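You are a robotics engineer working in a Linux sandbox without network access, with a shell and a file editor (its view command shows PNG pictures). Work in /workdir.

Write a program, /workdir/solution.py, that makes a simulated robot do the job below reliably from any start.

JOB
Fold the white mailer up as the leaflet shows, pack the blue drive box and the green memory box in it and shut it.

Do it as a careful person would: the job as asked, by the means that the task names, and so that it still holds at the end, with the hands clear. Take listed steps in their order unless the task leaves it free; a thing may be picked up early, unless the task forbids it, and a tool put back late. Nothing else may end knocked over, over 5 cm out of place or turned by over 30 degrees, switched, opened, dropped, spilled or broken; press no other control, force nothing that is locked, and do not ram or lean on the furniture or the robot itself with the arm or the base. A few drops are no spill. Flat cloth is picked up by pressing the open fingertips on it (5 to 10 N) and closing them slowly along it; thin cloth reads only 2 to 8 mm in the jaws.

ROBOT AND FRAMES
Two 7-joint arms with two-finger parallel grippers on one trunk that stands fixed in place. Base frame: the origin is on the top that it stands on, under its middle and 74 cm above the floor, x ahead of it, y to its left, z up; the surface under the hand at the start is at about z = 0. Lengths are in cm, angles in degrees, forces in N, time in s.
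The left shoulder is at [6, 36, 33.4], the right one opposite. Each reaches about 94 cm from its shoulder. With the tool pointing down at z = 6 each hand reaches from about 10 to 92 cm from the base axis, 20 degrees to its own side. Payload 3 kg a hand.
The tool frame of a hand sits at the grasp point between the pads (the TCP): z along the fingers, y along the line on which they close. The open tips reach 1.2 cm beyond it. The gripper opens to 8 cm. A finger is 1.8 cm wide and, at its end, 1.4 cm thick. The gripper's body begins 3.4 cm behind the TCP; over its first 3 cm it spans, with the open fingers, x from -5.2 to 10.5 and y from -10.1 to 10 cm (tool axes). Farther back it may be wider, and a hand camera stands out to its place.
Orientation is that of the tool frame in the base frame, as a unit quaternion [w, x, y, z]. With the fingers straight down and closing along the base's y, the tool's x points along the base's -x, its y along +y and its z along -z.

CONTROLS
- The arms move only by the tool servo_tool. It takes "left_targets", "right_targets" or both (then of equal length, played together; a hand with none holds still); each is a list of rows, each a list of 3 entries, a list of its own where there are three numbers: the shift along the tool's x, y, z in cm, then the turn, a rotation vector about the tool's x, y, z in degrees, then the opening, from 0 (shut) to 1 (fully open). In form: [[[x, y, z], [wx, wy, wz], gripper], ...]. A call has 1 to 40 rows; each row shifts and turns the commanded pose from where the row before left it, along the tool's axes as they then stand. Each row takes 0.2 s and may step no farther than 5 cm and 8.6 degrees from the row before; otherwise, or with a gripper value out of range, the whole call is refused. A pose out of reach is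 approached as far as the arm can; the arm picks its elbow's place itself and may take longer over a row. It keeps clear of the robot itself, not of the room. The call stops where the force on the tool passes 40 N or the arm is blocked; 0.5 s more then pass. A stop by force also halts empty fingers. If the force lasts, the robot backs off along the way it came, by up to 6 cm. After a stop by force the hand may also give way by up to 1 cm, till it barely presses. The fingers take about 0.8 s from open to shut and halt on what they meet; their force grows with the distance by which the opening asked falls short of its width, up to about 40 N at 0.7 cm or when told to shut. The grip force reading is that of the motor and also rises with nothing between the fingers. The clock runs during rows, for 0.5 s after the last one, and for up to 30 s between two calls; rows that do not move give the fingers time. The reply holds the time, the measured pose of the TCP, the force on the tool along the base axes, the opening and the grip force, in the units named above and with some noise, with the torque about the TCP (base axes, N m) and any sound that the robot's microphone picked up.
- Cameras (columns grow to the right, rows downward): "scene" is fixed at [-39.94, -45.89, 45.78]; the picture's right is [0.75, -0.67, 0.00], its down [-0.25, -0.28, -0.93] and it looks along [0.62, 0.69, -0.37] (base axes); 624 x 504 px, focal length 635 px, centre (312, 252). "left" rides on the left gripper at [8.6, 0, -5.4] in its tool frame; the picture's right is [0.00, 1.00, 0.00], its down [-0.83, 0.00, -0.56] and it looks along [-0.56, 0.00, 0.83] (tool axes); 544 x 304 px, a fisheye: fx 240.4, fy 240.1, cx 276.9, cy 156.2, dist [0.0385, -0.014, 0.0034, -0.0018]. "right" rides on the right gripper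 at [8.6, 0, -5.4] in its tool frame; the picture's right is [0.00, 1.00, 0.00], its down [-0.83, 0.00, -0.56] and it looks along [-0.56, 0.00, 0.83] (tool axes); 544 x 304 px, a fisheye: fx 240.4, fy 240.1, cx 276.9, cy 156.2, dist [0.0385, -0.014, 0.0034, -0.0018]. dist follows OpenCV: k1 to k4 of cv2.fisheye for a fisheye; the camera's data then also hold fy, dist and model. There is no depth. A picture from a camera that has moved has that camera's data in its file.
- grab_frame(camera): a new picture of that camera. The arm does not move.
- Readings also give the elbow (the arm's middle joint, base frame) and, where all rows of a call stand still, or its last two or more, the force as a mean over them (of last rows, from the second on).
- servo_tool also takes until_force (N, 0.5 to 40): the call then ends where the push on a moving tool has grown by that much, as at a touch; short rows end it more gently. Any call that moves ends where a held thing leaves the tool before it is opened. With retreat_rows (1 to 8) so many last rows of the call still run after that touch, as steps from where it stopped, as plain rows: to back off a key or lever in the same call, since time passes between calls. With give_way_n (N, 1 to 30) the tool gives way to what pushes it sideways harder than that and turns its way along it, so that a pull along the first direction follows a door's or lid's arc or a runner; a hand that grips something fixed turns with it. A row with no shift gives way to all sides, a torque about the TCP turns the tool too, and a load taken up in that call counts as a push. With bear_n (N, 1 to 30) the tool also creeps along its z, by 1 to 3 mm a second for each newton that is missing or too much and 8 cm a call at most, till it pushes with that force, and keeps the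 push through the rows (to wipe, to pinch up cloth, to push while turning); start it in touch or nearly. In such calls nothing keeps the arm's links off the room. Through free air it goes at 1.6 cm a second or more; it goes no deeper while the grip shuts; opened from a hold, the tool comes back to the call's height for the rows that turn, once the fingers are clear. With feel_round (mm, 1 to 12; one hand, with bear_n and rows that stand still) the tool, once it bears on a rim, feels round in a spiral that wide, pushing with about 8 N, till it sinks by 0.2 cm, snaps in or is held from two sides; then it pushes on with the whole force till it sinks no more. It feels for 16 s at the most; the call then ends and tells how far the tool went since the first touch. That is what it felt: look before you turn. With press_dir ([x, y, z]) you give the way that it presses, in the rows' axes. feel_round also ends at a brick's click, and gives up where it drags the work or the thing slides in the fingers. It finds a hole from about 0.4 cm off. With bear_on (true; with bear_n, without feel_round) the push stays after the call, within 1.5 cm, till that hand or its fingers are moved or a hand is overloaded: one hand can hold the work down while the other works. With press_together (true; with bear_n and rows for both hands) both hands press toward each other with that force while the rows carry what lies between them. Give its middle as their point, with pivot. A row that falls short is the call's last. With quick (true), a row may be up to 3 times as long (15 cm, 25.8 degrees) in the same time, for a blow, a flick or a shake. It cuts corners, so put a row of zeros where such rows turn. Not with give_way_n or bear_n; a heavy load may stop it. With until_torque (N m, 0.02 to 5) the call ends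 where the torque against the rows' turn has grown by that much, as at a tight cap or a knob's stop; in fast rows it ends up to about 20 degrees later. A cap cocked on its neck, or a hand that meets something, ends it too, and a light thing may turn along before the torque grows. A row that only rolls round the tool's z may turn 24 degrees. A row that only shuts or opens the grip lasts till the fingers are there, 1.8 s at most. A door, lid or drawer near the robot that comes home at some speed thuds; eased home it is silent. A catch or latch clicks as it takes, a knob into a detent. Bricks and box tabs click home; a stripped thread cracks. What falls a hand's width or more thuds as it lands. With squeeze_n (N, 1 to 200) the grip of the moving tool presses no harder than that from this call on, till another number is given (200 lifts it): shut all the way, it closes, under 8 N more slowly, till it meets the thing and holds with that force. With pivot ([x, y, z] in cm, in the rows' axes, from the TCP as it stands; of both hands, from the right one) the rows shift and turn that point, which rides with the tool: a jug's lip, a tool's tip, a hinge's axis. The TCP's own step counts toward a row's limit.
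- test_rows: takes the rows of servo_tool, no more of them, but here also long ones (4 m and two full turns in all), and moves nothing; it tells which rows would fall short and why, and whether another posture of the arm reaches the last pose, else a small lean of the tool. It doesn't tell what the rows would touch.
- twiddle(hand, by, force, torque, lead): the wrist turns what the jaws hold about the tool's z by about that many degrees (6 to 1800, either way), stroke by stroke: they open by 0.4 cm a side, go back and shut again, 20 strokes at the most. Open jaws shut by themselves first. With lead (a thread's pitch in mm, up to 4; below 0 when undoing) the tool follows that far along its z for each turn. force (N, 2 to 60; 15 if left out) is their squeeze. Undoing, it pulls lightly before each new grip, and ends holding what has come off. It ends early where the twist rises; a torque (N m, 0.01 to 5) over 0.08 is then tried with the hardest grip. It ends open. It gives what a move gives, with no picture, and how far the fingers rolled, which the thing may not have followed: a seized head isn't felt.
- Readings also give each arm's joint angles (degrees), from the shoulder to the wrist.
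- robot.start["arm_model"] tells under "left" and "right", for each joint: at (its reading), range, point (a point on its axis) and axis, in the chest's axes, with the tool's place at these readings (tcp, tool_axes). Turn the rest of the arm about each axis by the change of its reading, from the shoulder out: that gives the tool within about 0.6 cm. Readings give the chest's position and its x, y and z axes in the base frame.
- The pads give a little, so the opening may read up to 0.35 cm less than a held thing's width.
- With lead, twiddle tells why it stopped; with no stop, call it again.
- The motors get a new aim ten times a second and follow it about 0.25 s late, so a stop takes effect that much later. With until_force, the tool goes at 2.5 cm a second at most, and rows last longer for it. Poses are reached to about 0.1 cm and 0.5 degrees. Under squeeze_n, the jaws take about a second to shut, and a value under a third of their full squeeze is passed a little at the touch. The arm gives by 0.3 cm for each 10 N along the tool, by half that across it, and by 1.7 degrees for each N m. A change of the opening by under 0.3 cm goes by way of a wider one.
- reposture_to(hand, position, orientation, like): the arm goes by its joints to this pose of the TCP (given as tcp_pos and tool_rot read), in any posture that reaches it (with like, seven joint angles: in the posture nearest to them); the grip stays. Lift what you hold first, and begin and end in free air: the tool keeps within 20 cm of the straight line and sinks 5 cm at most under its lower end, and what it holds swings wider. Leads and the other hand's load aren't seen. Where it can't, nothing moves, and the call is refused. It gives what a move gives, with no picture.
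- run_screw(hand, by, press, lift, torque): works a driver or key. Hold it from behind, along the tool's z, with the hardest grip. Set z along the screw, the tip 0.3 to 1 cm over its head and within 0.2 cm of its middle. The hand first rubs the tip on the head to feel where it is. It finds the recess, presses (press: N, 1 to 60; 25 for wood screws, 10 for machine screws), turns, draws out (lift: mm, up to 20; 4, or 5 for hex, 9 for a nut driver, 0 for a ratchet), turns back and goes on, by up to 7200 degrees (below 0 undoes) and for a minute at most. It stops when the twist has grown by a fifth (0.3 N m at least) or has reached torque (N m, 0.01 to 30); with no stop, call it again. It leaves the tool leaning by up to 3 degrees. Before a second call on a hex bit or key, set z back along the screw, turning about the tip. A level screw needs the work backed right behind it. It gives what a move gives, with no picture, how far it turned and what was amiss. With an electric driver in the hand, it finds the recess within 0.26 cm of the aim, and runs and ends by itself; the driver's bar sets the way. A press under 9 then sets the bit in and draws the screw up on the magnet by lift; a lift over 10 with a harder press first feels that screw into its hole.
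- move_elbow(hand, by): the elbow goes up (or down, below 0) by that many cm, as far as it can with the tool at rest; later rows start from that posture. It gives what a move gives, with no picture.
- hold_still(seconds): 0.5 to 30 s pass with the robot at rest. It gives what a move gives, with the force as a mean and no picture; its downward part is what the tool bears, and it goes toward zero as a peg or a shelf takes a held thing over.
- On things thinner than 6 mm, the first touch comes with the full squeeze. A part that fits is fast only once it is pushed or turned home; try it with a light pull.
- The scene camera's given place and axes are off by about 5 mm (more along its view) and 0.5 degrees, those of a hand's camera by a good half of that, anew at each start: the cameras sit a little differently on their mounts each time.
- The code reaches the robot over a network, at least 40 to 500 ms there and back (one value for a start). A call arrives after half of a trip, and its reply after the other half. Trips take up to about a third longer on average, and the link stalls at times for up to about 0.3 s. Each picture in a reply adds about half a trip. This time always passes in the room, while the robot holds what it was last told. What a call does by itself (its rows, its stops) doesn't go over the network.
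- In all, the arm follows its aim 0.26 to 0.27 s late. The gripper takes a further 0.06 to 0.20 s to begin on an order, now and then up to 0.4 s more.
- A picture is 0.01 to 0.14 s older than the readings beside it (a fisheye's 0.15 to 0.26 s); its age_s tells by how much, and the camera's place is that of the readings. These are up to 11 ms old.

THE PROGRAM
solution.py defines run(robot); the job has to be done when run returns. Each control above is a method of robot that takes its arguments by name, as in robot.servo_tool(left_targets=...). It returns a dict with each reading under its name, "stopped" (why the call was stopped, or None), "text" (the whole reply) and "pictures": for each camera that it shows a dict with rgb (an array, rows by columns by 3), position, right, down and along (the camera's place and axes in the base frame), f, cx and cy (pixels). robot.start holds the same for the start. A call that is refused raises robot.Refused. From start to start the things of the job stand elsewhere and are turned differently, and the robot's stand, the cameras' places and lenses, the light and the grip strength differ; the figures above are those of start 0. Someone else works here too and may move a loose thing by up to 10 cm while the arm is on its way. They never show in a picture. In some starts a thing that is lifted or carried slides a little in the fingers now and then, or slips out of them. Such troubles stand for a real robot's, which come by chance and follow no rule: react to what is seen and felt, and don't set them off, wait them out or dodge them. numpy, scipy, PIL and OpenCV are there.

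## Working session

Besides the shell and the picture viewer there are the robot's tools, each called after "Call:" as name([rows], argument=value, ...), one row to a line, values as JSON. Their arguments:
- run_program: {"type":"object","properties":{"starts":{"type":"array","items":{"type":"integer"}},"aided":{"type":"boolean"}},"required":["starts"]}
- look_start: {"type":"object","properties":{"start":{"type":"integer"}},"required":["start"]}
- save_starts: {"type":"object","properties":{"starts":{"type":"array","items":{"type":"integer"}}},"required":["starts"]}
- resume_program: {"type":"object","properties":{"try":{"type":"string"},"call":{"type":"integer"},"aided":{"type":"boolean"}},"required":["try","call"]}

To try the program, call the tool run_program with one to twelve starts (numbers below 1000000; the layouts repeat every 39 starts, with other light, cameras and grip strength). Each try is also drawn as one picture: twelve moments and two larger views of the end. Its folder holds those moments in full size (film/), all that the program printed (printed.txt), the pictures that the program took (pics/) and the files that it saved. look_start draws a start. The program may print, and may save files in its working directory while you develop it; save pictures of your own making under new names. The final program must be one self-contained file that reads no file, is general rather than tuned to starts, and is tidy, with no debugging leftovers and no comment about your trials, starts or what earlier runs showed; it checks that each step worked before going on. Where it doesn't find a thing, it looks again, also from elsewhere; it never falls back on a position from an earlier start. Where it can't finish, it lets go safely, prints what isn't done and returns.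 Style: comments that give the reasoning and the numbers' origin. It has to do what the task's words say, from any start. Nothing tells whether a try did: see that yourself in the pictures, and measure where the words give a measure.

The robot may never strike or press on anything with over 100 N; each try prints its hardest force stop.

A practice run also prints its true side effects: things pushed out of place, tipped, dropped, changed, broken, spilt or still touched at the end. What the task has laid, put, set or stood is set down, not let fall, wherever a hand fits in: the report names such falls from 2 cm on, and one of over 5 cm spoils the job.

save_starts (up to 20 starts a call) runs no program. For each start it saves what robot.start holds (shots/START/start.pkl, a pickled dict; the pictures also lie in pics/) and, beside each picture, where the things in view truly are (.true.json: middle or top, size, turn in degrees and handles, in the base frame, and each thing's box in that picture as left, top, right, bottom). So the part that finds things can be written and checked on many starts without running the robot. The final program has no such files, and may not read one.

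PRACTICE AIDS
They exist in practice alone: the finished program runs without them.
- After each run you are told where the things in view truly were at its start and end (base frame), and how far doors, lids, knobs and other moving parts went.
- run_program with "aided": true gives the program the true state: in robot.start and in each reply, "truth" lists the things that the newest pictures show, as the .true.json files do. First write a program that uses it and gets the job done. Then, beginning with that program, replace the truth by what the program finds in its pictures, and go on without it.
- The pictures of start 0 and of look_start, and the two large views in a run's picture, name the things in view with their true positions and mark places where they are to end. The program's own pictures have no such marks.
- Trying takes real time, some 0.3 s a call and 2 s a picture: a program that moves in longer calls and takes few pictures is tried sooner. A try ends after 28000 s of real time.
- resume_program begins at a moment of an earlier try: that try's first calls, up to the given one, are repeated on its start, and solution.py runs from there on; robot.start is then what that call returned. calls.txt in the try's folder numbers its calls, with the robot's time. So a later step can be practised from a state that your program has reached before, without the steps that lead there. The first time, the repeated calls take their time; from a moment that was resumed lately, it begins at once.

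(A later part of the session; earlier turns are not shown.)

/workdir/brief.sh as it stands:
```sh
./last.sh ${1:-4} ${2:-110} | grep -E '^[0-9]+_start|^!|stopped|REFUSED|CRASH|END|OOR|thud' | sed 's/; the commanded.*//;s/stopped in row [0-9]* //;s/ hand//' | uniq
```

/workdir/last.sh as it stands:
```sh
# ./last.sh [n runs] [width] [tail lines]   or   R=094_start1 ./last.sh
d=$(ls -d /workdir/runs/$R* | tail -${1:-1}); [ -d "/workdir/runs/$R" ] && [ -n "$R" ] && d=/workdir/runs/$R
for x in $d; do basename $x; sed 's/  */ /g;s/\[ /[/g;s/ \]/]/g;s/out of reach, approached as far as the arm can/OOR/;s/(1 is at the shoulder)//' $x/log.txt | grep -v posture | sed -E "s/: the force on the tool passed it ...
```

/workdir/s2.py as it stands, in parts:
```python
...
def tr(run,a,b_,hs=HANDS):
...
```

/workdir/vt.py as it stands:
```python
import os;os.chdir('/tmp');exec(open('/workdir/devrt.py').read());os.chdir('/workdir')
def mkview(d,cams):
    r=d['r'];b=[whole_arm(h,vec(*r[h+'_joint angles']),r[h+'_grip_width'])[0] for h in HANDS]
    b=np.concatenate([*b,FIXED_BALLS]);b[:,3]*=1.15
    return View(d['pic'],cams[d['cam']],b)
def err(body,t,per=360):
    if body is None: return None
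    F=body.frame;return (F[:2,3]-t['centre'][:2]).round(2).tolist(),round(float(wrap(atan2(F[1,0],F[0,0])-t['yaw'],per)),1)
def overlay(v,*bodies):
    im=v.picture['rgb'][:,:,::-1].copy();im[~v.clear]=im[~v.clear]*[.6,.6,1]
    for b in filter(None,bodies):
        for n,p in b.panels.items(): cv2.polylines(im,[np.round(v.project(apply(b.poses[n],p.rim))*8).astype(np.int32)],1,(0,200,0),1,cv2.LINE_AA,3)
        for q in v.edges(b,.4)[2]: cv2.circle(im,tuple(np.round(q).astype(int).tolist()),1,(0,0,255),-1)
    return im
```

Call:
run_program(starts=[1007,1004,1012,1013,1014,1015,1016,1017,1018,1019,1020,1021], aided=true)

```text
start 1007: the program ran to its end; ended at 885 s after 363 calls; force stops 14, the hardest at 63 N; side effects: none; picture: runs/106_start1007/film.png
truly, at the start (base frame, cm): white mailer middle [19.7, 4.5, 0.2], turned 102.0 degrees; blue drive box middle [15.4, -24.5, 0.8], turned 125.0 degrees; white mailer inside top [19.4, 4.4, 0.3], turned 102.0 degrees; green memory box middle [0.0, 22.0, 0.8], turned -47.0 degrees; white mailer left front ear middle [30.0, -4.5, 0.2], turned to -0.0 degrees (shut 90.0, open 0.0); white mailer left inner wall middle [23.5, -13.4, 0.2], turned to 0.0 degrees (shut 90.0, open 0.0)
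truly, at the end (base frame, cm): white mailer middle [22.9, -10.4, 0.2], turned 85.0 degrees; white mailer inside top [22.5, -10.4, 0.3], turned 85.0 degrees; green memory box middle [31.0, 28.0, 0.8], turned -90.0 degrees; white mailer right inner wall middle [23.6, -2.1, 6.3], turned to 60.3 degrees (shut 90.0, open 0.0); white mailer right wall top middle [23.9, 0.9, 5.7], turned to 52.1 degrees (shut 90.0, open 0.0); white mailer right back ear middle [17.3, -1.4, 3.7], turned to 90.2 degrees (shut 90.0, open 0.0); white mailer lid middle [8.3, -9.2, 6.4], turned to -0.1 degrees (shut 90.0, open 0.0); white mailer right outer wall middle [23.8, -0.3, 2.8], turned to 62.9 degrees (shut 90.0, open 0.0); white mailer right lid wing middle [9.1, 0.7, 6.5], turned to 0.1 degrees (shut 90.0, open 0.0); white mailer right front ear middle [30.4, -2.2, 3.5], turned to 81.1 degrees (shut 90.0, open 0.0); white mailer tuck flap middle [1.9, -8.6, 10.9], turned to 0.5 degrees (shut 90.0, open 0.0); white mailer back wall middle [15.0, -9.7, 1.8], turned to 34.4 degrees (shut 90.0, open 0.0); white mailer left back ear middle [15.7, -18.8, 3.7], turned to 78.0 degrees (shut 90.0, open 0.0); white mailer front wall middle [30.8, -11.2, 1.5], turned to 27.1 degrees (shut 90.0, open 0.0); white mailer left lid wing middle [7.4, -19.0, 6.5], turned to 1.1 degrees (shut 90.0, open 0.0); white mailer left front ear middle [28.9, -20.5, 3.4], turned to 65.5 degrees (shut 90.0, open 0.0)
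truly, parts that move: white mailer left front ear turns from 90 (shut) to 0 (open) degrees: -0 at the start, -0 to 143 on the way, 65.5 at the end; white mailer left inner wall turns from 90 (shut) to 0 (open) degrees: 0 at the start, 0 to 1 on the way, 0.9 at the end; white mailer right outer wall turns from 90 (shut) to 0 (open) degrees: -0 at the start, -0 to 114.9 on the way, 62.9 at the end; white mailer right wall top turns from 90 (shut) to 0 (open) degrees: 0 at the start, 0 to 89.7 on the way, 52.1 at the end; white mailer right front ear turns from 90 (shut) to 0 (open) degrees: -0 at the start, -0 to 142.3 on the way, 81.1 at the end; white mailer right inner wall turns from 90 (shut) to 0 (open) degrees: 0 at the start, 0 to 111 on the way, 60.3 at the end; white mailer right back ear turns from 90 (shut) to 0 (open) degrees: 0 at the start, 0 to 158.2 on the way, 90.2 at the end; white mailer front wall turns from 90 (shut) to 0 (open) degrees: 0 at the start, -0.3 to 91.5 on the way, 27.1 at the end

start 1004: the program ran to its end; ended at 1082 s after 343 calls; force stops 0; side effects: none; picture: runs/106_start1004/film.png
truly, at the start (base frame, cm): white mailer middle [9.7, -16.1, 0.2], turned -79.0 degrees; blue drive box middle [17.4, 19.1, 0.8], turned -117.0 degrees; white mailer inside top [10.1, -16.1, 0.3], turned -79.0 degrees; green memory box middle [22.6, -54.3, 0.8], turned -19.0 degrees; mailer leaflet middle [58.1, -11.0, 13.3], turned -81.0 degrees; white mailer tuck flap middle [33.6, -11.3, 0.2], turned to -0.0 degrees (shut 90.0, open 0.0)
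truly, at the end (base frame, cm): white mailer middle [27.7, -10.1, 0.2], turned 60.0 degrees; blue drive box middle [27.2, -9.6, 2.7], turned -141.0 degrees; white mailer inside top [27.3, -9.9, 0.3], turned 60.0 degrees; green memory box middle [26.9, -9.8, 1.1], turned 150.0 degrees; white mailer left wall top middle [23.5, -17.5, 6.1], turned to 85.0 degrees (shut 90.0, open 0.0); white mailer left lid wing middle [23.8, -16.8, 3.8], turned to 89.6 degrees (shut 90.0, open 0.0); white mailer left outer wall middle [23.3, -17.8, 3.1], turned to 89.5 degrees (shut 90.0, open 0.0); white mailer left inner wall middle [23.6, -17.2, 3.2], turned to 94.3 degrees (shut 90.0, open 0.0)
truly, parts that move: white mailer tuck flap turns from 90 (shut) to 0 (open) degrees: -0 at the start, -0 to 101.8 on the way, 89.5 at the end; white mailer right inner wall turns from 90 (shut) to 0 (open) degrees: 0 at the start, 0 to 108.7 on the way, 89.7 at the end; white mailer right lid wing turns from 90 (shut) to 0 (open) degrees: 0 at the start, 0 to 156.8 on the way, 90.1 at the end; white mailer right back ear turns from 90 (shut) to 0 (open) degrees: 0 at the start, 0 to 143.6 on the way, 89.5 at the end; white mailer right wall top turns from 90 (shut) to 0 (open) degrees: 0 at the start, 0 to 91.1 on the way, 89.6 at the end; white mailer right outer wall turns from 90 (shut) to 0 (open) degrees: -0 at the start, -0 to 90.4 on the way, 89.5 at the end; white mailer left lid wing turns from 90 (shut) to 0 (open) degrees: 0 at the start, -1.2 to 156.6 on the way, 89.6 at the end; white mailer left inner wall turns from 90 (shut) to 0 (open) degrees: 0 at the start, 0 to 109.2 on the way, 94.3 at the end

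start 1012: the program ran to its end; ended at 965 s after 334 calls; force stops 3, the hardest at 40 N; side effects: none; picture: runs/106_start1012/film.png
truly, at the start (base frame, cm): white mailer middle [21.1, 6.5, 0.2], turned 111.0 degrees; blue drive box middle [28.4, -33.5, 0.8], turned -17.0 degrees; white mailer inside top [20.7, 6.3, 0.3], turned 111.0 degrees; green memory box middle [28.4, 27.3, 0.8], turned -2.0 degrees; white mailer left front ear middle [32.6, -0.8, 0.2], turned to -0.0 degrees (shut 90.0, open 0.0); white mailer right front ear middle [24.9, 19.5, 0.2], turned to -0.0 degrees (shut 90.0, open 0.0); white mailer front wall middle [28.8, 9.4, 0.2], turned to 0.0 degrees (shut 90.0, open 0.0)
truly, at the end (base frame, cm): white mailer middle [27.9, -9.6, 0.2], turned 61.0 degrees; blue drive box middle [27.4, -9.2, 2.7], turned 81.0 degrees; white mailer inside top [27.6, -9.4, 0.3], turned 61.0 degrees; green memory box middle [27.3, -9.5, 1.1], turned -28.0 degrees; white mailer left wall top middle [23.8, -17.1, 6.1], turned to 84.9 degrees (shut 90.0, open 0.0); white mailer left outer wall middle [23.6, -17.3, 3.1], turned to 89.5 degrees (shut 90.0, open 0.0); white mailer left lid wing middle [23.6, -16.1, 3.9], turned to 88.9 degrees (shut 90.0, open 0.0); white mailer left inner wall middle [24.0, -16.7, 3.2], turned to 94.4 degrees (shut 90.0, open 0.0)
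truly, parts that move: white mailer left front ear turns from 90 (shut) to 0 (open) degrees: -0 at the start, -0 to 145.7 on the way, 89.4 at the end; white mailer right front ear turns from 90 (shut) to 0 (open) degrees: -0 at the start, -0 to 143.9 on the way, 89.4 at the end; white mailer front wall turns from 90 (shut) to 0 (open) degrees: 0 at the start, -0.2 to 87.6 on the way, 84 at the end; white mailer right inner wall turns from 90 (shut) to 0 (open) degrees: 0 at the start, 0 to 101.7 on the way, 89.9 at the end; white mailer right outer wall turns from 90 (shut) to 0 (open) degrees: -0 at the start, -0 to 90.4 on the way, 89.5 at the end; white mailer right wall top turns from 90 (shut) to 0 (open) degrees: 0 at the start, -0.5 to 90.2 on the way, 89.4 at the end; white mailer right back ear turns from 90 (shut) to 0 (open) degrees: 0 at the start, 0 to 141.6 on the way, 89.4 at the end; white mailer back wall turns from 90 (shut) to 0 (open) degrees: -0 at the start, -0 to 89.7 on the way, 85 at the end

start 1013: the program ran to its end; ended at 981 s after 373 calls; force stops 2, the hardest at 40 N; side effects: none; picture: runs/106_start1013/film.png
truly, at the start (base frame, cm): white mailer middle [12.8, 14.6, 0.2], turned -78.0 degrees; blue drive box middle [31.8, 48.7, 0.8], turned 89.0 degrees; white mailer inside top [13.2, 14.7, 0.3], turned -78.0 degrees; green memory box middle [12.5, -17.7, 0.8], turned 125.0 degrees; mailer leaflet middle [50.0, 16.8, 13.3], turned -88.0 degrees; insulating tape middle [66.0, -21.0, 1.0], turned -90.0 degrees; white mailer tuck flap middle [36.6, 19.7, 0.2], turned to -0.0 degrees (shut 90.0, open 0.0); white mailer right lid wing middle [31.1, 8.5, 0.2], turned to 0.0 degrees (shut 90.0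, open 0.0); mug middle [63.0, -35.0, 4.8], turned -50.0 degrees; white mailer left lid wing middle [26.9, 27.7, 0.2], turned to 0.0 degrees (shut 90.0, open 0.0); white mailer lid middle [29.0, 18.1, 0.2], turned to -0.0 degrees (shut 90.0, open 0.0)
truly, at the end (base frame, cm): white mailer left wall top middle [26.2, -18.3, 6.1], turned to 89.2 degrees (shut 90.0, open 0.0); white mailer left outer wall middle [26.3, -18.7, 3.1], turned to 89.5 degrees (shut 90.0, open 0.0); white mailer left lid wing middle [25.9, -17.5, 3.8], turned to 92.5 degrees (shut 90.0, open 0.0); white mailer left inner wall middle [26.1, -18.0, 3.2], turned to 90.1 degrees (shut 90.0, open 0.0); mailer leaflet middle [50.0, 16.8, 13.3], turned -88.0 degrees
truly, parts that move: white mailer tuck flap turns from 90 (shut) to 0 (open) degrees: -0 at the start, -0.2 to 101.9 on the way, 89.4 at the end; white mailer right lid wing turns from 90 (shut) to 0 (open) degrees: 0 at the start, 0 to 161.2 on the way, 92.5 at the end; white mailer left lid wing turns from 90 (shut) to 0 (open) degrees: 0 at the start, -0.7 to 162.8 on the way, 92.5 at the end; white mailer lid turns from 90 (shut) to 0 (open) degrees: -0 at the start, -1.5 to 89.8 on the way, 89.8 at the end; white mailer left back ear turns from 90 (shut) to 0 (open) degrees: 0 at the start, 0 to 142.2 on the way, 89.5 at the end; white mailer left inner wall turns from 90 (shut) to 0 (open) degrees: 0 at the start, 0 to 109.3 on the way, 90.1 at the end; white mailer left wall top turns from 90 (shut) to 0 (open) degrees: 0 at the start, -0.7 to 90.4 on the way, 89.2 at the end; white mailer back wall turns from 90 (shut) to 0 (open) degrees: -0 at the start, -0 to 91.3 on the way, 91.2 at the end

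start 1014: the program ran to its end; ended at 1144 s after 417 calls; force stops 10, the hardest at 40 N; side effects: none; picture: runs/106_start1014/film.png
truly, at the start (base frame, cm): white mailer middle [13.5, 19.3, 0.2], turned -109.0 degrees; blue drive box middle [24.1, 49.5, 0.8], turned 151.0 degrees; white mailer inside top [13.8, 19.2, 0.3], turned -109.0 degrees; green memory box middle [25.5, -16.9, 0.8], turned 48.0 degrees; mailer leaflet middle [51.1, 16.1, 13.3], turned -82.0 degrees; white mailer tuck flap middle [36.5, 11.5, 0.2], turned to -0.0 degrees (shut 90.0, open 0.0); insulating tape middle [66.0, -21.0, 1.0], turned -90.0 degrees
truly, at the end (base frame, cm): white mailer left wall top middle [26.3, -18.1, 6.1], turned to 86.9 degrees (shut 90.0, open 0.0); white mailer left outer wall middle [26.3, -18.4, 3.1], turned to 89.5 degrees (shut 90.0, open 0.0); white mailer left lid wing middle [26.1, -17.3, 3.9], turned to 89.0 degrees (shut 90.0, open 0.0); white mailer left inner wall middle [26.2, -17.7, 3.2], turned to 92.4 degrees (shut 90.0, open 0.0); mailer leaflet middle [51.1, 16.1, 13.3], turned -82.0 degrees
truly, parts that move: white mailer tuck flap turns from 90 (shut) to 0 (open) degrees: -0 at the start, -0 to 100.5 on the way, 90.3 at the end; white mailer left inner wall turns from 90 (shut) to 0 (open) degrees: 0 at the start, -1 to 107.4 on the way, 92.4 at the end; white mailer left wall top turns from 90 (shut) to 0 (open) degrees: 0 at the start, -0.6 to 88.2 on the way, 86.9 at the end; white mailer left back ear turns from 90 (shut) to 0 (open) degrees: 0 at the start, 0 to 144.5 on the way, 89.5 at the end; white mailer left outer wall turns from 90 (shut) to 0 (open) degrees: -0 at the start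, -0 to 90.3 on the way, 89.5 at the end; white mailer left lid wing turns from 90 (shut) to 0 (open) degrees: 0 at the start, -0.2 to 155.8 on the way, 89 at the end; white mailer left front ear turns from 90 (shut) to 0 (open) degrees: -0 at the start, -0 to 142.1 on the way, 89.5 at the end; white mailer back wall turns from 90 (shut) to 0 (open) degrees: -0 at the start, -0.3 to 91.3 on the way, 91.2 at the end

start 1015: the program ran to its end; ended at 934 s after 296 calls; force stops 0; side effects: none; picture: runs/106_start1015/film.png
truly, at the start (base frame, cm): white mailer middle [28.5, -1.3, 0.2], turned 86.0 degrees; blue drive box middle [25.2, -33.9, 0.8], turned 27.0 degrees; white mailer inside top [28.1, -1.3, 0.3], turned 86.0 degrees; green memory box middle [11.7, 19.9, 0.8], turned 70.0 degrees; white mailer left front ear middle [36.0, -12.7, 0.2], turned to -0.0 degrees (shut 90.0, open 0.0); white mailer left inner wall middle [27.2, -19.6, 0.2], turned to 0.0 degrees (shut 90.0, open 0.0); white mailer left wall top middle [27.5, -16.4, 0.2], turned to 0.0 degrees (shut 90.0, open 0.0); white mailer left outer wall middle [27.7, -13.1, 0.2], turned to -0.0 degrees (shut 90.0, open 0.0); white mailer front wall middle [36.8, -1.9, 0.2], turned to 0.0 degrees (shut 90.0, open 0.0); white mailer left back ear middle [19.6, -11.6, 0.2], turned to 0.0 degrees (shut 90.0, open 0.0); white mailer right front ear middle [37.5, 8.9, 0.2], turned to -0.0 degrees (shut 90.0, open 0.0)
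truly, at the end (base frame, cm): white mailer middle [27.8, -9.6, 0.2], turned 60.0 degrees; blue drive box middle [27.0, -9.1, 2.7], turned 39.0 degrees; white mailer inside top [27.4, -9.4, 0.3], turned 60.0 degrees; green memory box middle [27.5, -9.2, 1.1], turned -31.0 degrees; white mailer left wall top middle [23.5, -17.0, 6.1], turned to 85.3 degrees (shut 90.0, open 0.0); white mailer left lid wing middle [24.0, -16.2, 3.9], turned to 91.7 degrees (shut 90.0, open 0.0); white mailer left outer wall middle [23.3, -17.2, 3.1], turned to 89.5 degrees (shut 90.0, open 0.0); white mailer left inner wall middle [23.7, -16.6, 3.2], turned to 94.0 degrees (shut 90.0, open 0.0)
truly, parts that move: white mailer left front ear turns from 90 (shut) to 0 (open) degrees: -0 at the start, -0 to 143.7 on the way, 89.4 at the end; white mailer left inner wall turns from 90 (shut) to 0 (open) degrees: 0 at the start, 0 to 108.9 on the way, 94 at the end; white mailer left wall top turns from 90 (shut) to 0 (open) degrees: 0 at the start, -0.6 to 89.3 on the way, 85.3 at the end; white mailer left outer wall turns from 90 (shut) to 0 (open) degrees: -0 at the start, -0 to 90.5 on the way, 89.5 at the end; white mailer front wall turns from 90 (shut) to 0 (open) degrees: 0 at the start, -0.3 to 87.2 on the way, 83.8 at the end; white mailer left back ear turns from 90 (shut) to 0 (open) degrees: 0 at the start, 0 to 145 on the way, 89.5 at the end; white mailer right front ear turns from 90 (shut) to 0 (open) degrees: -0 at the start, -0 to 143.8 on the way, 89.4 at the end; white mailer right back ear turns from 90 (shut) to 0 (open) degrees: 0 at the start, 0 to 141.5 on the way, 89.5 at the end

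start 1016: the program ran to its end; ended at 1214 s after 400 calls; force stops 7, the hardest at 40 N; side effects: none; picture: runs/106_start1016/film.png
truly, at the start (base frame, cm): white mailer middle [8.0, 16.6, 0.2], turned -52.0 degrees; blue drive box middle [24.2, 47.7, 0.8], turned 112.0 degrees; white mailer inside top [8.3, 16.8, 0.3], turned -52.0 degrees; green memory box middle [16.5, -11.6, 0.8], turned 101.0 degrees; mailer leaflet middle [45.6, 26.5, 13.3], turned -76.0 degrees; white mailer right lid wing middle [27.2, 19.0, 0.2], turned to 0.0 degrees (shut 90.0, open 0.0); insulating tape middle [61.0, -16.0, 1.0], turned -90.0 degrees; white mailer right back ear middle [21.2, 13.0, 0.2], turned to 0.0 degrees (shut 90.0, open 0.0); white mailer right inner wall middle [19.2, 2.1, 0.2], turned to 0.0 degrees (shut 90.0, open 0.0); white mailer right wall top middle [17.3, 4.7, 0.2], turned to 0.0 degrees (shut 90.0, open 0.0); white mailer tuck flap middle [27.3, 31.5, 0.2], turned to -0.0 degrees (shut 90.0, open 0.0); white mailer right outer wall middle [15.2, 7.3, 0.2], turned to -0.0 degrees (shut 90.0, open 0.0); white mailer lid middle [21.1, 26.7, 0.2], turned to -0.0 degrees (shut 90.0, open 0.0); mug middle [58.0, -30.0, 4.8], turned -50.0 degrees
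truly, at the end (base frame, cm): white mailer middle [24.2, -9.9, 0.2], turned 104.0 degrees; mailer leaflet middle [45.6, 26.5, 13.3], turned -76.0 degrees; white mailer left wall top middle [26.4, -18.2, 6.1], turned to 88.9 degrees (shut 90.0, open 0.0); white mailer left outer wall middle [26.4, -18.5, 3.1], turned to 89.5 degrees (shut 90.0, open 0.0); white mailer left lid wing middle [26.1, -17.2, 3.9], turned to 95.7 degrees (shut 90.0, open 0.0); white mailer left inner wall middle [26.3, -17.8, 3.2], turned to 90.4 degrees (shut 90.0, open 0.0)
truly, parts that move: white mailer right lid wing turns from 90 (shut) to 0 (open) degrees: 0 at the start, 0 to 164.5 on the way, 94.8 at the end; white mailer right back ear turns from 90 (shut) to 0 (open) degrees: 0 at the start, 0 to 140 on the way, 89.5 at the end; white mailer right inner wall turns from 90 (shut) to 0 (open) degrees: 0 at the start, 0 to 101.6 on the way, 91.1 at the end; white mailer right wall top turns from 90 (shut) to 0 (open) degrees: 0 at the start, 0 to 91.6 on the way, 88.2 at the end; white mailer tuck flap turns from 90 (shut) to 0 (open) degrees: -0 at the start, -0 to 101.2 on the way, 89.8 at the end; white mailer right outer wall turns from 90 (shut) to 0 (open) degrees: -0 at the start, -0 to 90.4 on the way, 89.5 at the end; white mailer lid turns from 90 (shut) to 0 (open) degrees: -0 at the start, -3.3 to 89.3 on the way, 89.3 at the end; white mailer left lid wing turns from 90 (shut) to 0 (open) degrees: 0 at the start, -1.4 to 166.1 on the way, 95.7 at the end

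start 1017: the program ran to its end; ended at 1059 s after 352 calls; force stops 0; side effects: none; picture: runs/106_start1017/film.png
truly, at the start (base frame, cm): white mailer middle [13.5, -18.7, 0.2], turned -68.0 degrees; blue drive box middle [15.6, 10.7, 0.8], turned -64.0 degrees; white mailer inside top [13.8, -18.6, 0.3], turned -68.0 degrees; green memory box middle [22.6, -54.1, 0.8], turned -149.0 degrees; mailer leaflet middle [56.3, -14.2, 13.3], turned -97.0 degrees; white mailer tuck flap middle [36.1, -9.8, 0.2], turned to -0.0 degrees (shut 90.0, open 0.0)
truly, at the end (base frame, cm): white mailer middle [27.8, -10.0, 0.2], turned 60.0 degrees; blue drive box middle [27.3, -9.5, 2.7], turned -141.0 degrees; white mailer inside top [27.4, -9.8, 0.3], turned 60.0 degrees; green memory box middle [27.3, -9.7, 1.1], turned -30.0 degrees; white mailer left wall top middle [23.6, -17.4, 6.1], turned to 85.8 degrees (shut 90.0, open 0.0); white mailer left outer wall middle [23.4, -17.7, 3.1], turned to 89.5 degrees (shut 90.0, open 0.0); white mailer left lid wing middle [24.0, -16.6, 3.8], turned to 94.1 degrees (shut 90.0, open 0.0); white mailer left inner wall middle [23.7, -17.1, 3.2], turned to 93.5 degrees (shut 90.0, open 0.0)
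truly, parts that move: white mailer tuck flap turns from 90 (shut) to 0 (open) degrees: -0 at the start, -0 to 102.7 on the way, 89.4 at the end; white mailer right inner wall turns from 90 (shut) to 0 (open) degrees: 0 at the start, 0 to 100.5 on the way, 89.8 at the end; white mailer right wall top turns from 90 (shut) to 0 (open) degrees: 0 at the start, -0.2 to 89.7 on the way, 89.5 at the end; white mailer right back ear turns from 90 (shut) to 0 (open) degrees: 0 at the start, 0 to 142.5 on the way, 89.5 at the end; white mailer right outer wall turns from 90 (shut) to 0 (open) degrees: -0 at the start, -0.1 to 90.4 on the way, 89.5 at the end; white mailer right lid wing turns from 90 (shut) to 0 (open) degrees: 0 at the start, 0 to 160.5 on the way, 92.6 at the end; white mailer right front ear turns from 90 (shut) to 0 (open) degrees: -0 at the start, -0 to 144.3 on the way, 89.4 at the end; white mailer left lid wing turns from 90 (shut) to 0 (open) degrees: 0 at the start, -1.5 to 163.5 on the way, 94.1 at the end

start 1018: the program ran to its end; ended at 1345 s after 467 calls; force stops 2, the hardest at 44 N; side effects: blue drive box was let fall 2 cm into its place; picture: runs/106_start1018/film.png
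truly, at the start (base frame, cm): white mailer middle [8.1, -15.8, 0.2], turned -90.0 degrees; blue drive box middle [23.2, 14.7, 0.8], turned 58.0 degrees; white mailer inside top [8.5, -15.8, 0.3], turned -90.0 degrees; green memory box middle [25.0, -37.7, 0.8], turned 111.0 degrees; mailer leaflet middle [52.1, -8.4, 13.3], turned -91.0 degrees; white mailer tuck flap middle [32.4, -15.9, 0.2], turned to -0.0 degrees (shut 90.0, open 0.0)
truly, at the end (base frame, cm): white mailer middle [21.7, -13.1, 0.2], turned 120.0 degrees; green memory box middle [21.0, -13.5, 1.1], turned -150.0 degrees; white mailer tuck flap middle [25.7, -10.9, 13.7], turned to 5.1 degrees (shut 90.0, open 0.0); white mailer lid middle [20.1, -14.0, 9.2], turned to 58.7 degrees (shut 90.0, open 0.0); white mailer left lid wing middle [25.0, -19.9, 7.5], turned to 94.1 degrees (shut 90.0, open 0.0); white mailer left wall top middle [26.0, -20.5, 6.1], turned to 89.9 degrees (shut 90.0, open 0.0); white mailer right lid wing middle [17.5, -6.6, 7.5], turned to 88.9 degrees (shut 90.0, open 0.0); white mailer front wall middle [26.7, -10.3, 3.1], turned to 84.0 degrees (shut 90.0, open 0.0); white mailer left outer wall middle [26.1, -20.8, 3.1], turned to 89.5 degrees (shut 90.0, open 0.0); white mailer right wall top middle [17.5, -5.7, 6.1], turned to 88.4 degrees (shut 90.0, open 0.0); white mailer back wall middle [16.8, -15.9, 3.1], turned to 84.0 degrees (shut 90.0, open 0.0); white mailer right outer wall middle [17.4, -5.4, 3.1], turned to 89.5 degrees (shut 90.0, open 0.0); white mailer right back ear middle [14.6, -7.3, 3.2], turned to 89.4 degrees (shut 90.0, open 0.0); mailer leaflet middle [52.1, -8.4, 13.3], turned -91.0 degrees
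truly, parts that move: white mailer tuck flap turns from 90 (shut) to 0 (open) degrees: -0 at the start, -0 to 27 on the way, 5.1 at the end; white mailer right lid wing turns from 90 (shut) to 0 (open) degrees: 0 at the start, 0 to 161.3 on the way, 88.9 at the end; white mailer right back ear turns from 90 (shut) to 0 (open) degrees: 0 at the start, 0 to 143 on the way, 89.4 at the end; white mailer right inner wall turns from 90 (shut) to 0 (open) degrees: 0 at the start, 0 to 102.4 on the way, 90.9 at the end; white mailer left inner wall turns from 90 (shut) to 0 (open) degrees: 0 at the start, 0 to 109 on the way, 89.4 at the end; white mailer left wall top turns from 90 (shut) to 0 (open) degrees: 0 at the start, -0.6 to 92.5 on the way, 89.9 at the end; white mailer left back ear turns from 90 (shut) to 0 (open) degrees: 0 at the start, 0 to 142.3 on the way, 89.4 at the end; white mailer left lid wing turns from 90 (shut) to 0 (open) degrees: 0 at the start, -0.9 to 163 on the way, 94.1 at the end

start 1019: the program ran to its end; ended at 1002 s after 376 calls; force stops 0; side effects: none; picture: runs/106_start1019/film.png
truly, at the start (base frame, cm): white mailer middle [13.9, -13.8, 0.2], turned -97.0 degrees; blue drive box middle [13.0, 21.9, 0.8], turned 15.0 degrees; white mailer inside top [14.3, -13.8, 0.3], turned -97.0 degrees; green memory box middle [28.5, -46.8, 0.8], turned -138.0 degrees; mailer leaflet middle [50.7, -22.5, 13.3], turned -93.0 degrees; white mailer tuck flap middle [38.1, -16.7, 0.2], turned to -0.0 degrees (shut 90.0, open 0.0); white mailer left lid wing middle [31.6, -6.0, 0.2], turned to 0.0 degrees (shut 90.0, open 0.0); white mailer lid middle [30.4, -15.7, 0.2], turned to -0.0 degrees (shut 90.0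, open 0.0); white mailer left back ear middle [23.4, -4.0, 0.2], turned to 0.0 degrees (shut 90.0, open 0.0); white mailer right lid wing middle [29.3, -25.5, 0.2], turned to 0.0 degrees (shut 90.0, open 0.0); white mailer back wall middle [22.2, -14.8, 0.2], turned to -0.0 degrees (shut 90.0, open 0.0)
truly, at the end (base frame, cm): mailer leaflet middle [50.7, -22.5, 13.3], turned -93.0 degrees; white mailer left wall top middle [26.2, -18.0, 6.1], turned to 87.7 degrees (shut 90.0, open 0.0); white mailer left outer wall middle [26.3, -18.3, 3.1], turned to 89.5 degrees (shut 90.0, open 0.0); white mailer left lid wing middle [26.1, -17.2, 4.0], turned to 90.9 degrees (shut 90.0, open 0.0); white mailer left inner wall middle [26.1, -17.6, 3.2], turned to 91.6 degrees (shut 90.0, open 0.0)
truly, parts that move: white mailer tuck flap turns from 90 (shut) to 0 (open) degrees: -0 at the start, -0 to 101 on the way, 90.8 at the end; white mailer left lid wing turns from 90 (shut) to 0 (open) degrees: 0 at the start, -0.4 to 158.9 on the way, 90.9 at the end; white mailer lid turns from 90 (shut) to 0 (open) degrees: -0 at the start, -2.2 to 88 on the way, 88 at the end; white mailer left back ear turns from 90 (shut) to 0 (open) degrees: 0 at the start, 0 to 144.6 on the way, 89.5 at the end; white mailer right lid wing turns from 90 (shut) to 0 (open) degrees: 0 at the start, 0 to 159.9 on the way, 91.6 at the end; white mailer back wall turns from 90 (shut) to 0 (open) degrees: -0 at the start, -0 to 91.3 on the way, 91.3 at the end; white mailer right back ear turns from 90 (shut) to 0 (open) degrees: 0 at the start, 0 to 143.1 on the way, 89.4 at the end; white mailer right inner wall turns from 90 (shut) to 0 (open) degrees: 0 at the start, 0 to 108.9 on the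 way, 90.3 at the end

start 1020: the program ran to its end; ended at 990 s after 342 calls; force stops 0; side effects: none; picture: runs/106_start1020/film.png
truly, at the start (base frame, cm): white mailer middle [19.0, 1.6, 0.2], turned 76.0 degrees; blue drive box middle [25.8, -23.5, 0.8], turned -108.0 degrees; white mailer inside top [18.6, 1.7, 0.3], turned 76.0 degrees; green memory box middle [25.4, 30.7, 0.8], turned 142.0 degrees; white mailer right front ear middle [29.6, 10.2, 0.2], turned to -0.0 degrees (shut 90.0, open 0.0); white mailer right inner wall middle [23.4, 19.4, 0.2], turned to 0.0 degrees (shut 90.0, open 0.0); white mailer right wall top middle [22.6, 16.3, 0.2], turned to 0.0 degrees (shut 90.0, open 0.0); white mailer right outer wall middle [21.8, 13.1, 0.2], turned to -0.0 degrees (shut 90.0, open 0.0); white mailer front wall middle [27.1, -0.4, 0.2], turned to 0.0 degrees (shut 90.0, open 0.0)
truly, at the end (base frame, cm): white mailer middle [28.1, -9.6, 0.2], turned 61.0 degrees; blue drive box middle [27.6, -9.2, 2.7], turned 41.0 degrees; white mailer inside top [27.7, -9.4, 0.3], turned 61.0 degrees; green memory box middle [27.6, -9.4, 1.1], turned -29.0 degrees; white mailer left wall top middle [23.9, -17.0, 6.1], turned to 85.5 degrees (shut 90.0, open 0.0); white mailer left lid wing middle [24.3, -16.3, 3.8], turned to 89.4 degrees (shut 90.0, open 0.0); white mailer left outer wall middle [23.7, -17.3, 3.1], turned to 89.5 degrees (shut 90.0, open 0.0); white mailer left inner wall middle [24.1, -16.7, 3.2], turned to 93.8 degrees (shut 90.0, open 0.0)
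truly, parts that move: white mailer right front ear turns from 90 (shut) to 0 (open) degrees: -0 at the start, -0 to 143.1 on the way, 89.4 at the end; white mailer right inner wall turns from 90 (shut) to 0 (open) degrees: 0 at the start, 0 to 107.4 on the way, 90.3 at the end; white mailer right wall top turns from 90 (shut) to 0 (open) degrees: 0 at the start, 0 to 90.1 on the way, 89 at the end; white mailer right outer wall turns from 90 (shut) to 0 (open) degrees: -0 at the start, -0 to 90.5 on the way, 89.5 at the end; white mailer front wall turns from 90 (shut) to 0 (open) degrees: 0 at the start, 0 to 87.7 on the way, 83.9 at the end; white mailer right back ear turns from 90 (shut) to 0 (open) degrees: 0 at the start, 0 to 142.8 on the way, 89.5 at the end; white mailer right lid wing turns from 90 (shut) to 0 (open) degrees: 0 at the start, 0 to 157.2 on the way, 90.4 at the end; white mailer back wall turns from 90 (shut) to 0 (open) degrees: -0 at the start, -0.1 to 91.3 on the way, 91.2 at the end

start 1021: the program ran to its end; ended at 1004 s after 316 calls; force stops 0; side effects: none; picture: runs/106_start1021/film.png
truly, at the start (base frame, cm): white mailer middle [24.1, 0.5, 0.2], turned 78.0 degrees; blue drive box middle [31.8, -32.2, 0.8], turned -137.0 degrees; white mailer inside top [23.7, 0.6, 0.3], turned 78.0 degrees; green memory box middle [26.3, 37.4, 0.8], turned 153.0 degrees; white mailer right front ear middle [34.5, 9.4, 0.2], turned to -0.0 degrees (shut 90.0, open 0.0); white mailer right inner wall middle [28.1, 18.4, 0.2], turned to 0.0 degrees (shut 90.0, open 0.0); white mailer right wall top middle [27.4, 15.3, 0.2], turned to 0.0 degrees (shut 90.0, open 0.0); white mailer right outer wall middle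 [26.7, 12.1, 0.2], turned to -0.0 degrees (shut 90.0, open 0.0); white mailer front wall middle [32.2, -1.3, 0.2], turned to 0.0 degrees (shut 90.0, open 0.0); white mailer left front ear middle [29.8, -11.8, 0.2], turned to -0.0 degrees (shut 90.0, open 0.0); white mailer right back ear middle [18.4, 12.9, 0.2], turned to 0.0 degrees (shut 90.0, open 0.0)
truly, at the end (base frame, cm): white mailer middle [28.0, -9.8, 0.2], turned 60.0 degrees; blue drive box middle [27.1, -9.7, 2.7], turned 81.0 degrees; white mailer inside top [27.6, -9.6, 0.3], turned 60.0 degrees; green memory box middle [27.4, -9.6, 1.1], turned 150.0 degrees; white mailer left wall top middle [23.7, -17.1, 6.1], turned to 85.5 degrees (shut 90.0, open 0.0); white mailer left lid wing middle [24.1, -16.5, 3.9], turned to 88.9 degrees (shut 90.0, open 0.0); white mailer left outer wall middle [23.5, -17.4, 3.1], turned to 89.5 degrees (shut 90.0, open 0.0); white mailer left inner wall middle [23.9, -16.8, 3.2], turned to 93.8 degrees (shut 90.0, open 0.0)
truly, parts that move: white mailer right front ear turns from 90 (shut) to 0 (open) degrees: -0 at the start, -0 to 143.4 on the way, 89.4 at the end; white mailer right inner wall turns from 90 (shut) to 0 (open) degrees: 0 at the start, 0 to 101.8 on the way, 89.8 at the end; white mailer right wall top turns from 90 (shut) to 0 (open) degrees: 0 at the start, 0 to 89.9 on the way, 89.5 at the end; white mailer right outer wall turns from 90 (shut) to 0 (open) degrees: -0 at the start, -0 to 90.5 on the way, 89.5 at the end; white mailer front wall turns from 90 (shut) to 0 (open) degrees: 0 at the start, -0.2 to 85.7 on the way, 83.9 at the end; white mailer left front ear turns from 90 (shut) to 0 (open) degrees: -0 at the start, -0 to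 144.2 on the way, 89.4 at the end; white mailer right back ear turns from 90 (shut) to 0 (open) degrees: 0 at the start, 0 to 142.9 on the way, 89.5 at the end; white mailer right lid wing turns from 90 (shut) to 0 (open) degrees: 0 at the start, 0 to 158.4 on the way, 90.8 at the end
```

```bash
cd /workdir; ./brief.sh 12 130
```

```text
106_start1004
END T90 ri90 rw90 rt90 ro90 lw90 li94 lt85 lo90 L90 B91 F84
106_start1007
 REFUSED it found no way there; nothing moved right [59.5, 24.5, 31.8, 132.4, 129.4, 20.2, 20.7] [65.0, 32.0, 29.0, 123.0, 131.0, 
 REFUSED it found no way there; nothing moved right [59.4, 24.5, 31.9, 132.4, 129.2, 20.2, 20.7] [65.0, 32.0, 29.0, 123.0, 131.0, 
! 24 setting the green box aside: the right arm found no free way
 80>> (left) at 40 N
 241>> (right) at 40 N
! 266 rolling a side over: the mailer does not look as it should
! again 268 rolling a side over
 282>> (left) at 42 N
! 282 rolling a side over: (left) at 42 N (the readin
! again 290 rolling a side over
 295>> (left) at 48 N
! 295 moving the mailer: (left) at 48 N
 301>> (left) at 63 N
! 301 moving the mailer: (left) at 63 N
 307>> (left) at 40 N
 309>> (left) at 44 N
! 309 moving the mailer: (left) at 44 N
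 315>> (left) at 60 N
! 315 moving the mailer: (left) at 60 N
 321>> (left) at 46 N
! 321 moving the mailer: (left) at 46 N
 327>> (left) at 59 N
! 327 moving the mailer: (left) at 59 N
 333>> (left) at 56 N
! 333 moving the mailer: (left) at 56 N
 339>> (left) at 63 N
! 339 moving the mailer: (left) at 63 N
 345>> (left) at 45 N
! 345 moving the mailer: (left) at 45 N
 351>> (left) at 49 N
! 351 moving the mailer: (left) at 49 N
CRASH Unfinished('moving the mailer') [('step', 114), ('make_fold', 105), ('make_room', 102), ('attempt', 72), ('attempt', 52)]
106_start1012
 33>> (right): the held thing left the tool
! 35 setting the blue box aside: the box is not in the jaws
 57>> (left) at 40 N
 59>> (left) at 40 N
 61>> (left) at 40 N
! 61 moving the mailer: (left) at 40 N
END F84 ri90 ro90 rt89 B85 rw90 L95 lo90 lt85 li94 lw89 T83
106_start1013
 55>> (right) at 40 N
 57>> (right) at 40 N
END T89 rw92 lw92 L90 li90 lt89 B91 ro90 lo90 F84 rt89 ri90
106_start1014
 236>> (left) at 40 N
 238>> (left) at 40 N
 240>> (left) at 40 N
 242>> (left) at 40 N
 244>> (left) at 40 N
 246>> (left) at 40 N
 248>> (left) at 40 N
 250>> (left) at 40 N
 252>> (left) at 40 N
! 253 lifting a side: the left met nothing where it should
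! again 261 lifting a side
 304>> (right) at 40 N
! 306 packing the green box: the box is not in the jaws
END T90 li92 lt87 lo90 lw89 B91 L89 rw91 ro90 F84 rt88 ri91
106_start1015
END li94 lt85 lo90 F84 rw92 rt89 ri91 ro90 B91 L88 T90 lw92
106_start1016
 57>> (left) at 40 N
 59>> (left) at 40 N
 61>> (left) at 40 N
! 61 moving the mailer: (left) at 40 N
 68>> (left) at 40 N
 70>> (left) at 40 N
 72>> (left) at 40 N
! 72 moving the mailer: (left) at 40 N
 166>> (left) at 40 N
END rw95 ri91 rt88 T90 ro90 L89 lw96 B91 F84 lt89 li90 lo90
106_start1017
END T89 ri90 rt90 ro90 rw93 lw94 li94 lt86 lo90 L90 B91 F84
106_start1018
 263>> (left): the arm was blocked (upper arm on something outside)
! 263 packing the green box: (left): the arm was blocked (upper arm on something outside); the
! 273 packing the green box: the mailer does not look as it should
! 396 shutting the lid: the right met nothing where it should
! again 404 shutting the lid
 408>> (left) at 42 N
! 408 shutting the lid: (left) at 42 N
! again 416 shutting the lid
 423>> (left) at 44 N
! 423 shutting the lid: (left) at 44 N
! again 432 shutting the lid
! again 453 shutting the lid
CRASH Unfinished('shutting the lid') [('close_up', 257), ('shut', 241), ('fold', 117), ('attempt', 72), ('attempt', 52)]
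106_start1019
! 266 packing the green box: the box is not in the jaws
END T91 lw91 L88 rw92 B91 ri90 rt89 ro90 li92 lt88 lo90 F84
106_start1020
! again 212 lifting a side
END ri90 rt89 ro90 F84 rw90 B91 L90 lo90 T90 lt86 li94 lw89
106_start1021
END ri90 rt90 ro90 F84 rw91 B91 L89 T90 lw89 lo90 lt86 li94
```

```bash
cd /workdir && R=106_start1007 ./last.sh 1 170 | grep -v stopped | tail -32;  R=106_start1018 ./last.sh 1 170 28
```

```text
96 t226 L2.9 see [24.9 -3.9 89.8] | 
111 t272 L2.2 see [24.8 -3.9 89.7] rbe84 | 
118 t289 L2.8 see [29.9 -2.9 99.9] | 
132 t333 R2.3 l21:0.32 see [29.8 -2.7 100.2] lbe84 | 
140 t352 L2.8 see [25.1 -4. 90.3] | 
153 t393 R2.3 see [25.1 -4.1 90.3] lfe84 | 
161 t412 L2.9 see [30. -10.1 99.7] | 
167 t434 L2.7 see [30.2 -9.9 99.9] B44 | 
173 t449 L2.9 see [21.8 -8.2 120.5] B41 | 
189 t494 L1.7 see [21.9 -8.2 120.9] rfe83 | 
196 t510 L2.8 see [22. -6.2 129.4] | 
205 t539 L2.2 see [21.7 -6.2 129.3] F46 | 
212 t556 L2.8 see [26.8 -9.4 111.3] | 
226 t597 L1.7 see [26.9 -9.3 112.1] ro27 | ro21 rt7
231 t610 L2.9 see [27.3 -9.8 100.4] | true [0.1 0.3 -0.4] ro21 rt7
266 t694 L2.2 l22:0.40 l22:0.46 see [27.3 -9.8 100.4] F84 B84 ro90 rt90 ri90 | ro52 rt43 ri59 rbe75 F53 B45
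! 266 rolling a side over: the mailer does not look as it should
268 t698 see [26.4 -9.6 102.8] F12 B58 ro54 | true [-0.2 -0.7 -1.8] rt43 ri59 rbe75 F53 B45
! again 268 rolling a side over
290 t759 L2.3 r20:1.20 see [22.7 -10.2 85.4] F23 B41 ro63 rt43 | lfe65 rt48 ri64 rbe88 F27 B38 lbe78
! again 290 rolling a side over
299 t778 L2.9 see [22.7 -10.4 85.2] L-6 | lfe65 rt52 ri56 F27 B35 L0 lbe78
305 t792 L2.9 see [23.2 -10.5 85.1] L-9 | true [0.2 0.3 -0.1] lfe65 rt52 ri64 F27 B34 L0 lbe78
313 t805 L2.9 see [23.1 -10.5 85.2] | true [0.3 0.2 -0.2] lfe65 rt52 ri59 F27 B34 L0 lbe78
319 t816 L2.9 see [23.1 -10.5 85.3] | lfe65 rt52 ri61 F27 B34 L0 lbe78
325 t828 L2.9 see [23.1 -10.5 85.3] | true [0.3 0.2 -0.3] lfe65 rt52 ri59 F27 B34 L0 lbe78
331 t839 L2.9 see [23.3 -10.6 85.2] | true [0.2 0.4 -0.2] lfe65 rt52 ri58 F27 B34 L0 lbe78
337 t850 L2.9 see [23.1 -10.5 85.3] | true [0.3 0.2 -0.3] lfe65 rt52 ri59 F27 B34 L0 lbe78
343 t862 L2.9 see [23.1 -10.7 85.2] | lfe65 rt52 ri58 F27 B34 L0 lbe78
349 t873 L2.9 see [23.1 -10.7 84.9] | lfe66 rt52 ri62 F27 B34 L-0 lbe78
355 t885 L2.9 see [23.2 -10.7 85.1] | true [0.3 0.3 -0.1] lfe66 rt52 ri60 F27 B34 L-0 lbe78
CRASH Unfinished('moving the mailer') [('step', 114), ('make_fold', 105), ('make_room', 102), ('attempt', 72), ('attempt', 52)]
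106_start1018
289 t837 R2.3 see [20.9 -0. 64.7] L28 | T6 B84 L15
289 <transfer green R2.0 tilt0 [41. -36. -136.] [21. -0. 65.]
301 t871 R2.7 see [21. -0. 64.6] | T6 B84 L15
301 <transfer blue L1.7 tilt0 [35. 23. -90.] [21. -0. 65.]
313 t902 L2.7 see [20.6 -0.1 66.9] L23 | true [0. 0.4 0.1] T6 B84 L9 F84
321 t923 R2.7 see [23.8 14.9 104.2] | true [-0.2 0.1 0.8] T5 B84 L10
337 t972 R2.1 see [23.5 15.1 104.1] lw89 | true [-0.3 0.1 -0.1] T5 lw94 B84 L9
343 t992 R2.6 see [23.6 -3.9 85.] | true [-0.1 -0.1 1.] T5 lw94 B84 L10
351 t1013 L2.5 see [24. -14.1 75.2] | true [-0.2 0.1 0.8] T5 lw94 B84 L10
367 t1062 L2.1 see [24. -14.2 74.8] rw93 | T5 lw94 B84 L10
376 t1089 R2.2 see [23.7 -10.1 104.3] | T5 rw87 lw94 B84 L10
390 t1129 L2.5 see [24.1 -10.1 104.4] L22 T28 | true [-0. 0.3 0.6] rw87 lw94 B84 L14
! 396 shutting the lid: the right hand met nothing where it should
404 t1159 L2.8 see [22.7 -9.3 103.4] L25 | rw87 lw94 B84 L16
! again 404 shutting the lid
 408>> stopped in row 35 (left hand) at 42 N
! 408 shutting the lid: stopped in row 35 (left hand) at 42 N
416 t1193 L1.8 see [22.5 -9.6 104.6] L43 T23 | true [-0. 0.5 0.4] lw94 B84 L35
! again 416 shutting the lid
 423>> stopped in row 37 (left hand) at 44 N
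! 423 shutting the lid: stopped in row 37 (left hand) at 44 N
432 t1232 L1.7 see [21.3 -10.1 107.1] L46 T21 | true [-0.1 0.4 -0.1] lw94 B84 L39
! again 432 shutting the lid
439 t1250 L3.0 see [26.6 -11.5 102.2] L38 | true [0.1 0.6 -0.2] lw94 B84 L31 F84
453 t1298 L2.8 see [24.4 -12. 109.5] L64 T42 | true [0.1 0.6 0.5] T15 lw94 B84 L58 F84
! again 453 shutting the lid
467 t1345 L2.8 see [22.3 -12.9 118.9] T48 | true [0.1 0.6 1.1] T5 lw94 B84 L59 F84
CRASH Unfinished('shutting the lid') [('close_up', 257), ('shut', 241), ('fold', 117), ('attempt', 72), ('attempt', 52)]
```

```bash
cd /workdir && cat > t2.py <<'E'
from s2 import *
tr('106_start1014',232,240)
tr('106_start1014',262,270)
print()
tr('106_start1007',232,266)
E
python3 t2.py
```

```text
232 l[-10.2 -1.5 16.5] F[-1 0 0] w3.2/0 
233 l[ 6.3 -6.3 8.4] F[ 0 -1 -1] w3.2/0 
234 l[ 6.2 -6.3 8.4] F[ 0 -1 1] w3.2/0 r[-23. -0.3 4.2] F[ 0 0 -1] w8.0/0 
235 l[ 6.1 -5.7 4.1] F[0 0 0] w0.3/36 r[-23. -0.3 4.3] F[0 1 0] w8.0/0 
236 l[ 6.1 -5.8 4.1] F[ 3 2 12] w0.3/36 r[-23. -0.3 4.3] F[ 0 -1 0] w8.0/0 stopped in row 3 (
237 l[ 6.1 -5.8 4.1] F[-1 -2 1] w0.3/36 r[-23. -0.3 4.3] F[-1 0 0] w8.0/0 
238 l[ 6.2 -5.9 4.1] F[1 1 0] w0.3/36 r[-23.1 -0.3 4.3] F[0 0 0] w8.0/0 stopped in row 3 (
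239 l[ 6.2 -5.9 4.1] F[1 0 1] w0.3/36 r[-23.1 -0.3 4.3] F[0 1 0] w8.0/0 
240 l[ 6.1 -5.9 4.1] F[-1 -1 -1] w0.3/36 r[-23. -0.3 4.3] F[ 0 0 -1] w8.0/0 stopped in row 3 (
262 
263 l[ 6.1 -6.3 8.5] F[0 0 0] w1.8/0 
264 l[ 6.2 -6.3 8.5] F[ 0 -1 0] w1.8/0 r[-23. -0.3 4.3] F[ 0 0 -1] w8.0/0 
265 l[ 6.3 -5.8 4. ] F[0 0 2] w0.3/36 r[-23. -0.3 4.3] F[0 0 1] w8.0/0 
266 l[ 6.3 -5.7 4. ] F[-2 -1 8] w0.3/36 r[-23. -0.3 4.3] F[ 1 -1 0] w8.0/0 
267 l[ 6.3 -5.7 3.9] F[ 5 2 19] w0.3/36 r[-22.9 -0.3 0.3] F[1 2 3] w0.0/24 
268 l[ 6.3 -5.8 3.9] F[0 1 1] w0.3/36 r[-22.9 -0.3 0.3] F[0 2 6] w0.0/24 
269 l[ 6.4 -5.8 3.9] F[3 0 2] w0.3/36 r[-22.2 -0.3 0.3] F[-8 0 4] w0.0/23 
270 l[ 6.4 -5.8 3.9] F[ 3 -2 3] w0.3/36 r[-22.1 -0.3 0.3] F[-13 1 7] w0.0/23 

232 l[23.8 -0.3 8.3] F[0 1 0] w4.8/0 
233 l[23.8 -0.3 8.3] F[0 0 0] w4.8/0 r[-7.7 1.2 10.4] F[0 0 0] w0.4/0 
234 l[23.8 -0.3 8.3] F[0 0 1] w4.8/0 r[-7.7 1.3 7.6] F[0 0 9] w8.0/0 
235 l[23.8 -0.3 8.3] F[ 0 0 -1] w4.8/0 r[-7.6 1.3 7.5] F[-1 0 12] w8.0/0 
236 l[23.8 -0.3 8.3] F[0 0 0] w4.8/0 r[-7.8 -0.3 7. ] F[-3 0 32] w7.9/0 
237 l[23.8 -0.3 8.3] F[1 0 0] w4.8/0 r[-7.8 -0.3 7. ] F[-2 1 25] w7.9/0 
238 l[23.8 -0.3 8.3] F[0 0 1] w4.8/0 r[-7.7 0.1 5.4] F[-1 2 16] w0.2/0 
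239 l[23.8 -0.3 8.3] F[ 0 -1 0] w4.8/0 r[-7.7 0.1 5.2] F[-2 2 22] w0.1/0 
240 l[ 7.8 -0.3 6. ] F[1 0 2] w5.0/0 r[-7.7 0.1 5.2] F[-1 1 21] w0.1/0 
241 l[ 7.9 -0.2 2.4] F[3 0 6] w2.1/22 r[-7.7 0.1 5.5] F[-2 -1 8] w0.0/0 stopped in row 14 
242 l[ 8. -0.2 2.4] F[3 0 5] w2.0/22 r[-7.8 0.1 5.1] F[-2 1 23] w0.0/0 
243 l[ 8.4 -0.3 2.4] F[ 1 -1 6] w1.3/3 r[-7.7 0.1 5.1] F[-3 0 24] w0.0/0 
244 l[ 8.4 -0.3 1.8] F[ 6 2 14] w1.2/10 r[-7.7 0.1 5.1] F[-2 0 23] w0.0/0 
245 l[ 8.4 -0.3 1.8] F[ 2 3 17] w1.3/9 r[-7.7 0.1 5.1] F[-2 1 23] w0.0/0 
246 l[ 8.4 -0.3 1.8] F[ 4 0 22] w1.3/9 r[-7.7 0.1 5.1] F[-2 0 23] w0.0/0 
247 l[ 8.4 -0.3 2.2] F[-4 1 0] w1.4/2 r[-7.7 0.1 5.1] F[-1 1 24] w0.0/0 
248 l[ 8.6 -0.3 1.8] F[10 -1 14] w0.9/11 r[-7.7 0.1 5.1] F[-1 -1 23] w0.0/0 
249 l[ 8.6 -0.3 1.8] F[12 1 20] w0.9/11 r[-7.7 0.1 5.1] F[-2 0 23] w0.0/0 
250 l[ 8.3 -0.3 2.3] F[-3 1 0] w1.3/2 r[-7.7 0.1 5.1] F[-3 0 24] w0.0/0 
251 l[ 8.5 -0.3 1.8] F[ 8 2 12] w0.9/8 r[-7.7 0.1 5.1] F[-2 -1 23] w0.0/0 
252 l[ 8.5 -0.3 1.8] F[ 8 1 17] w0.9/9 r[-7.7 0.1 5.1] F[-1 -1 23] w0.0/0 
253 l[ 8.5 -0.3 1.8] F[11 2 22] w0.9/8 r[-7.7 0.1 5.1] F[-2 0 23] w0.0/0 
254 l[ 8.4 -0.3 1.8] F[12 2 28] w1.2/0 r[-7.7 0.1 5.1] F[-2 0 23] w0.0/0 
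255 l[ 8.5 -0.4 8. ] F[1 0 0] w3.0/0 r[-7.7 0.1 5.1] F[-3 0 24] w0.0/0 
256 l[ 8.4 -0.4 8. ] F[ 0 -1 -1] w3.0/0 r[-7.7 0.1 5.5] F[0 0 8] w0.1/0 
257 l[ 8.4 -0.4 8. ] F[0 0 1] w3.0/0 r[-7.6 1.3 10. ] F[0 1 0] w8.0/0 
258 l[ 8.4 -0.3 8. ] F[ 0 -1 -1] w3.0/0 
259 l[-4.3 -1. 25.6] F[ 0 1 -1] w3.0/0 
260 l[-3.4 1.6 26.7] F[ 0 1 -1] w3.0/0 
262 l[ 5.4 -6.1 26.7] F[ 0 -1 0] w3.0/0 
264 
265 r[-9. -5.9 26.7] F[ 0 -1 1] w8.0/0 
```

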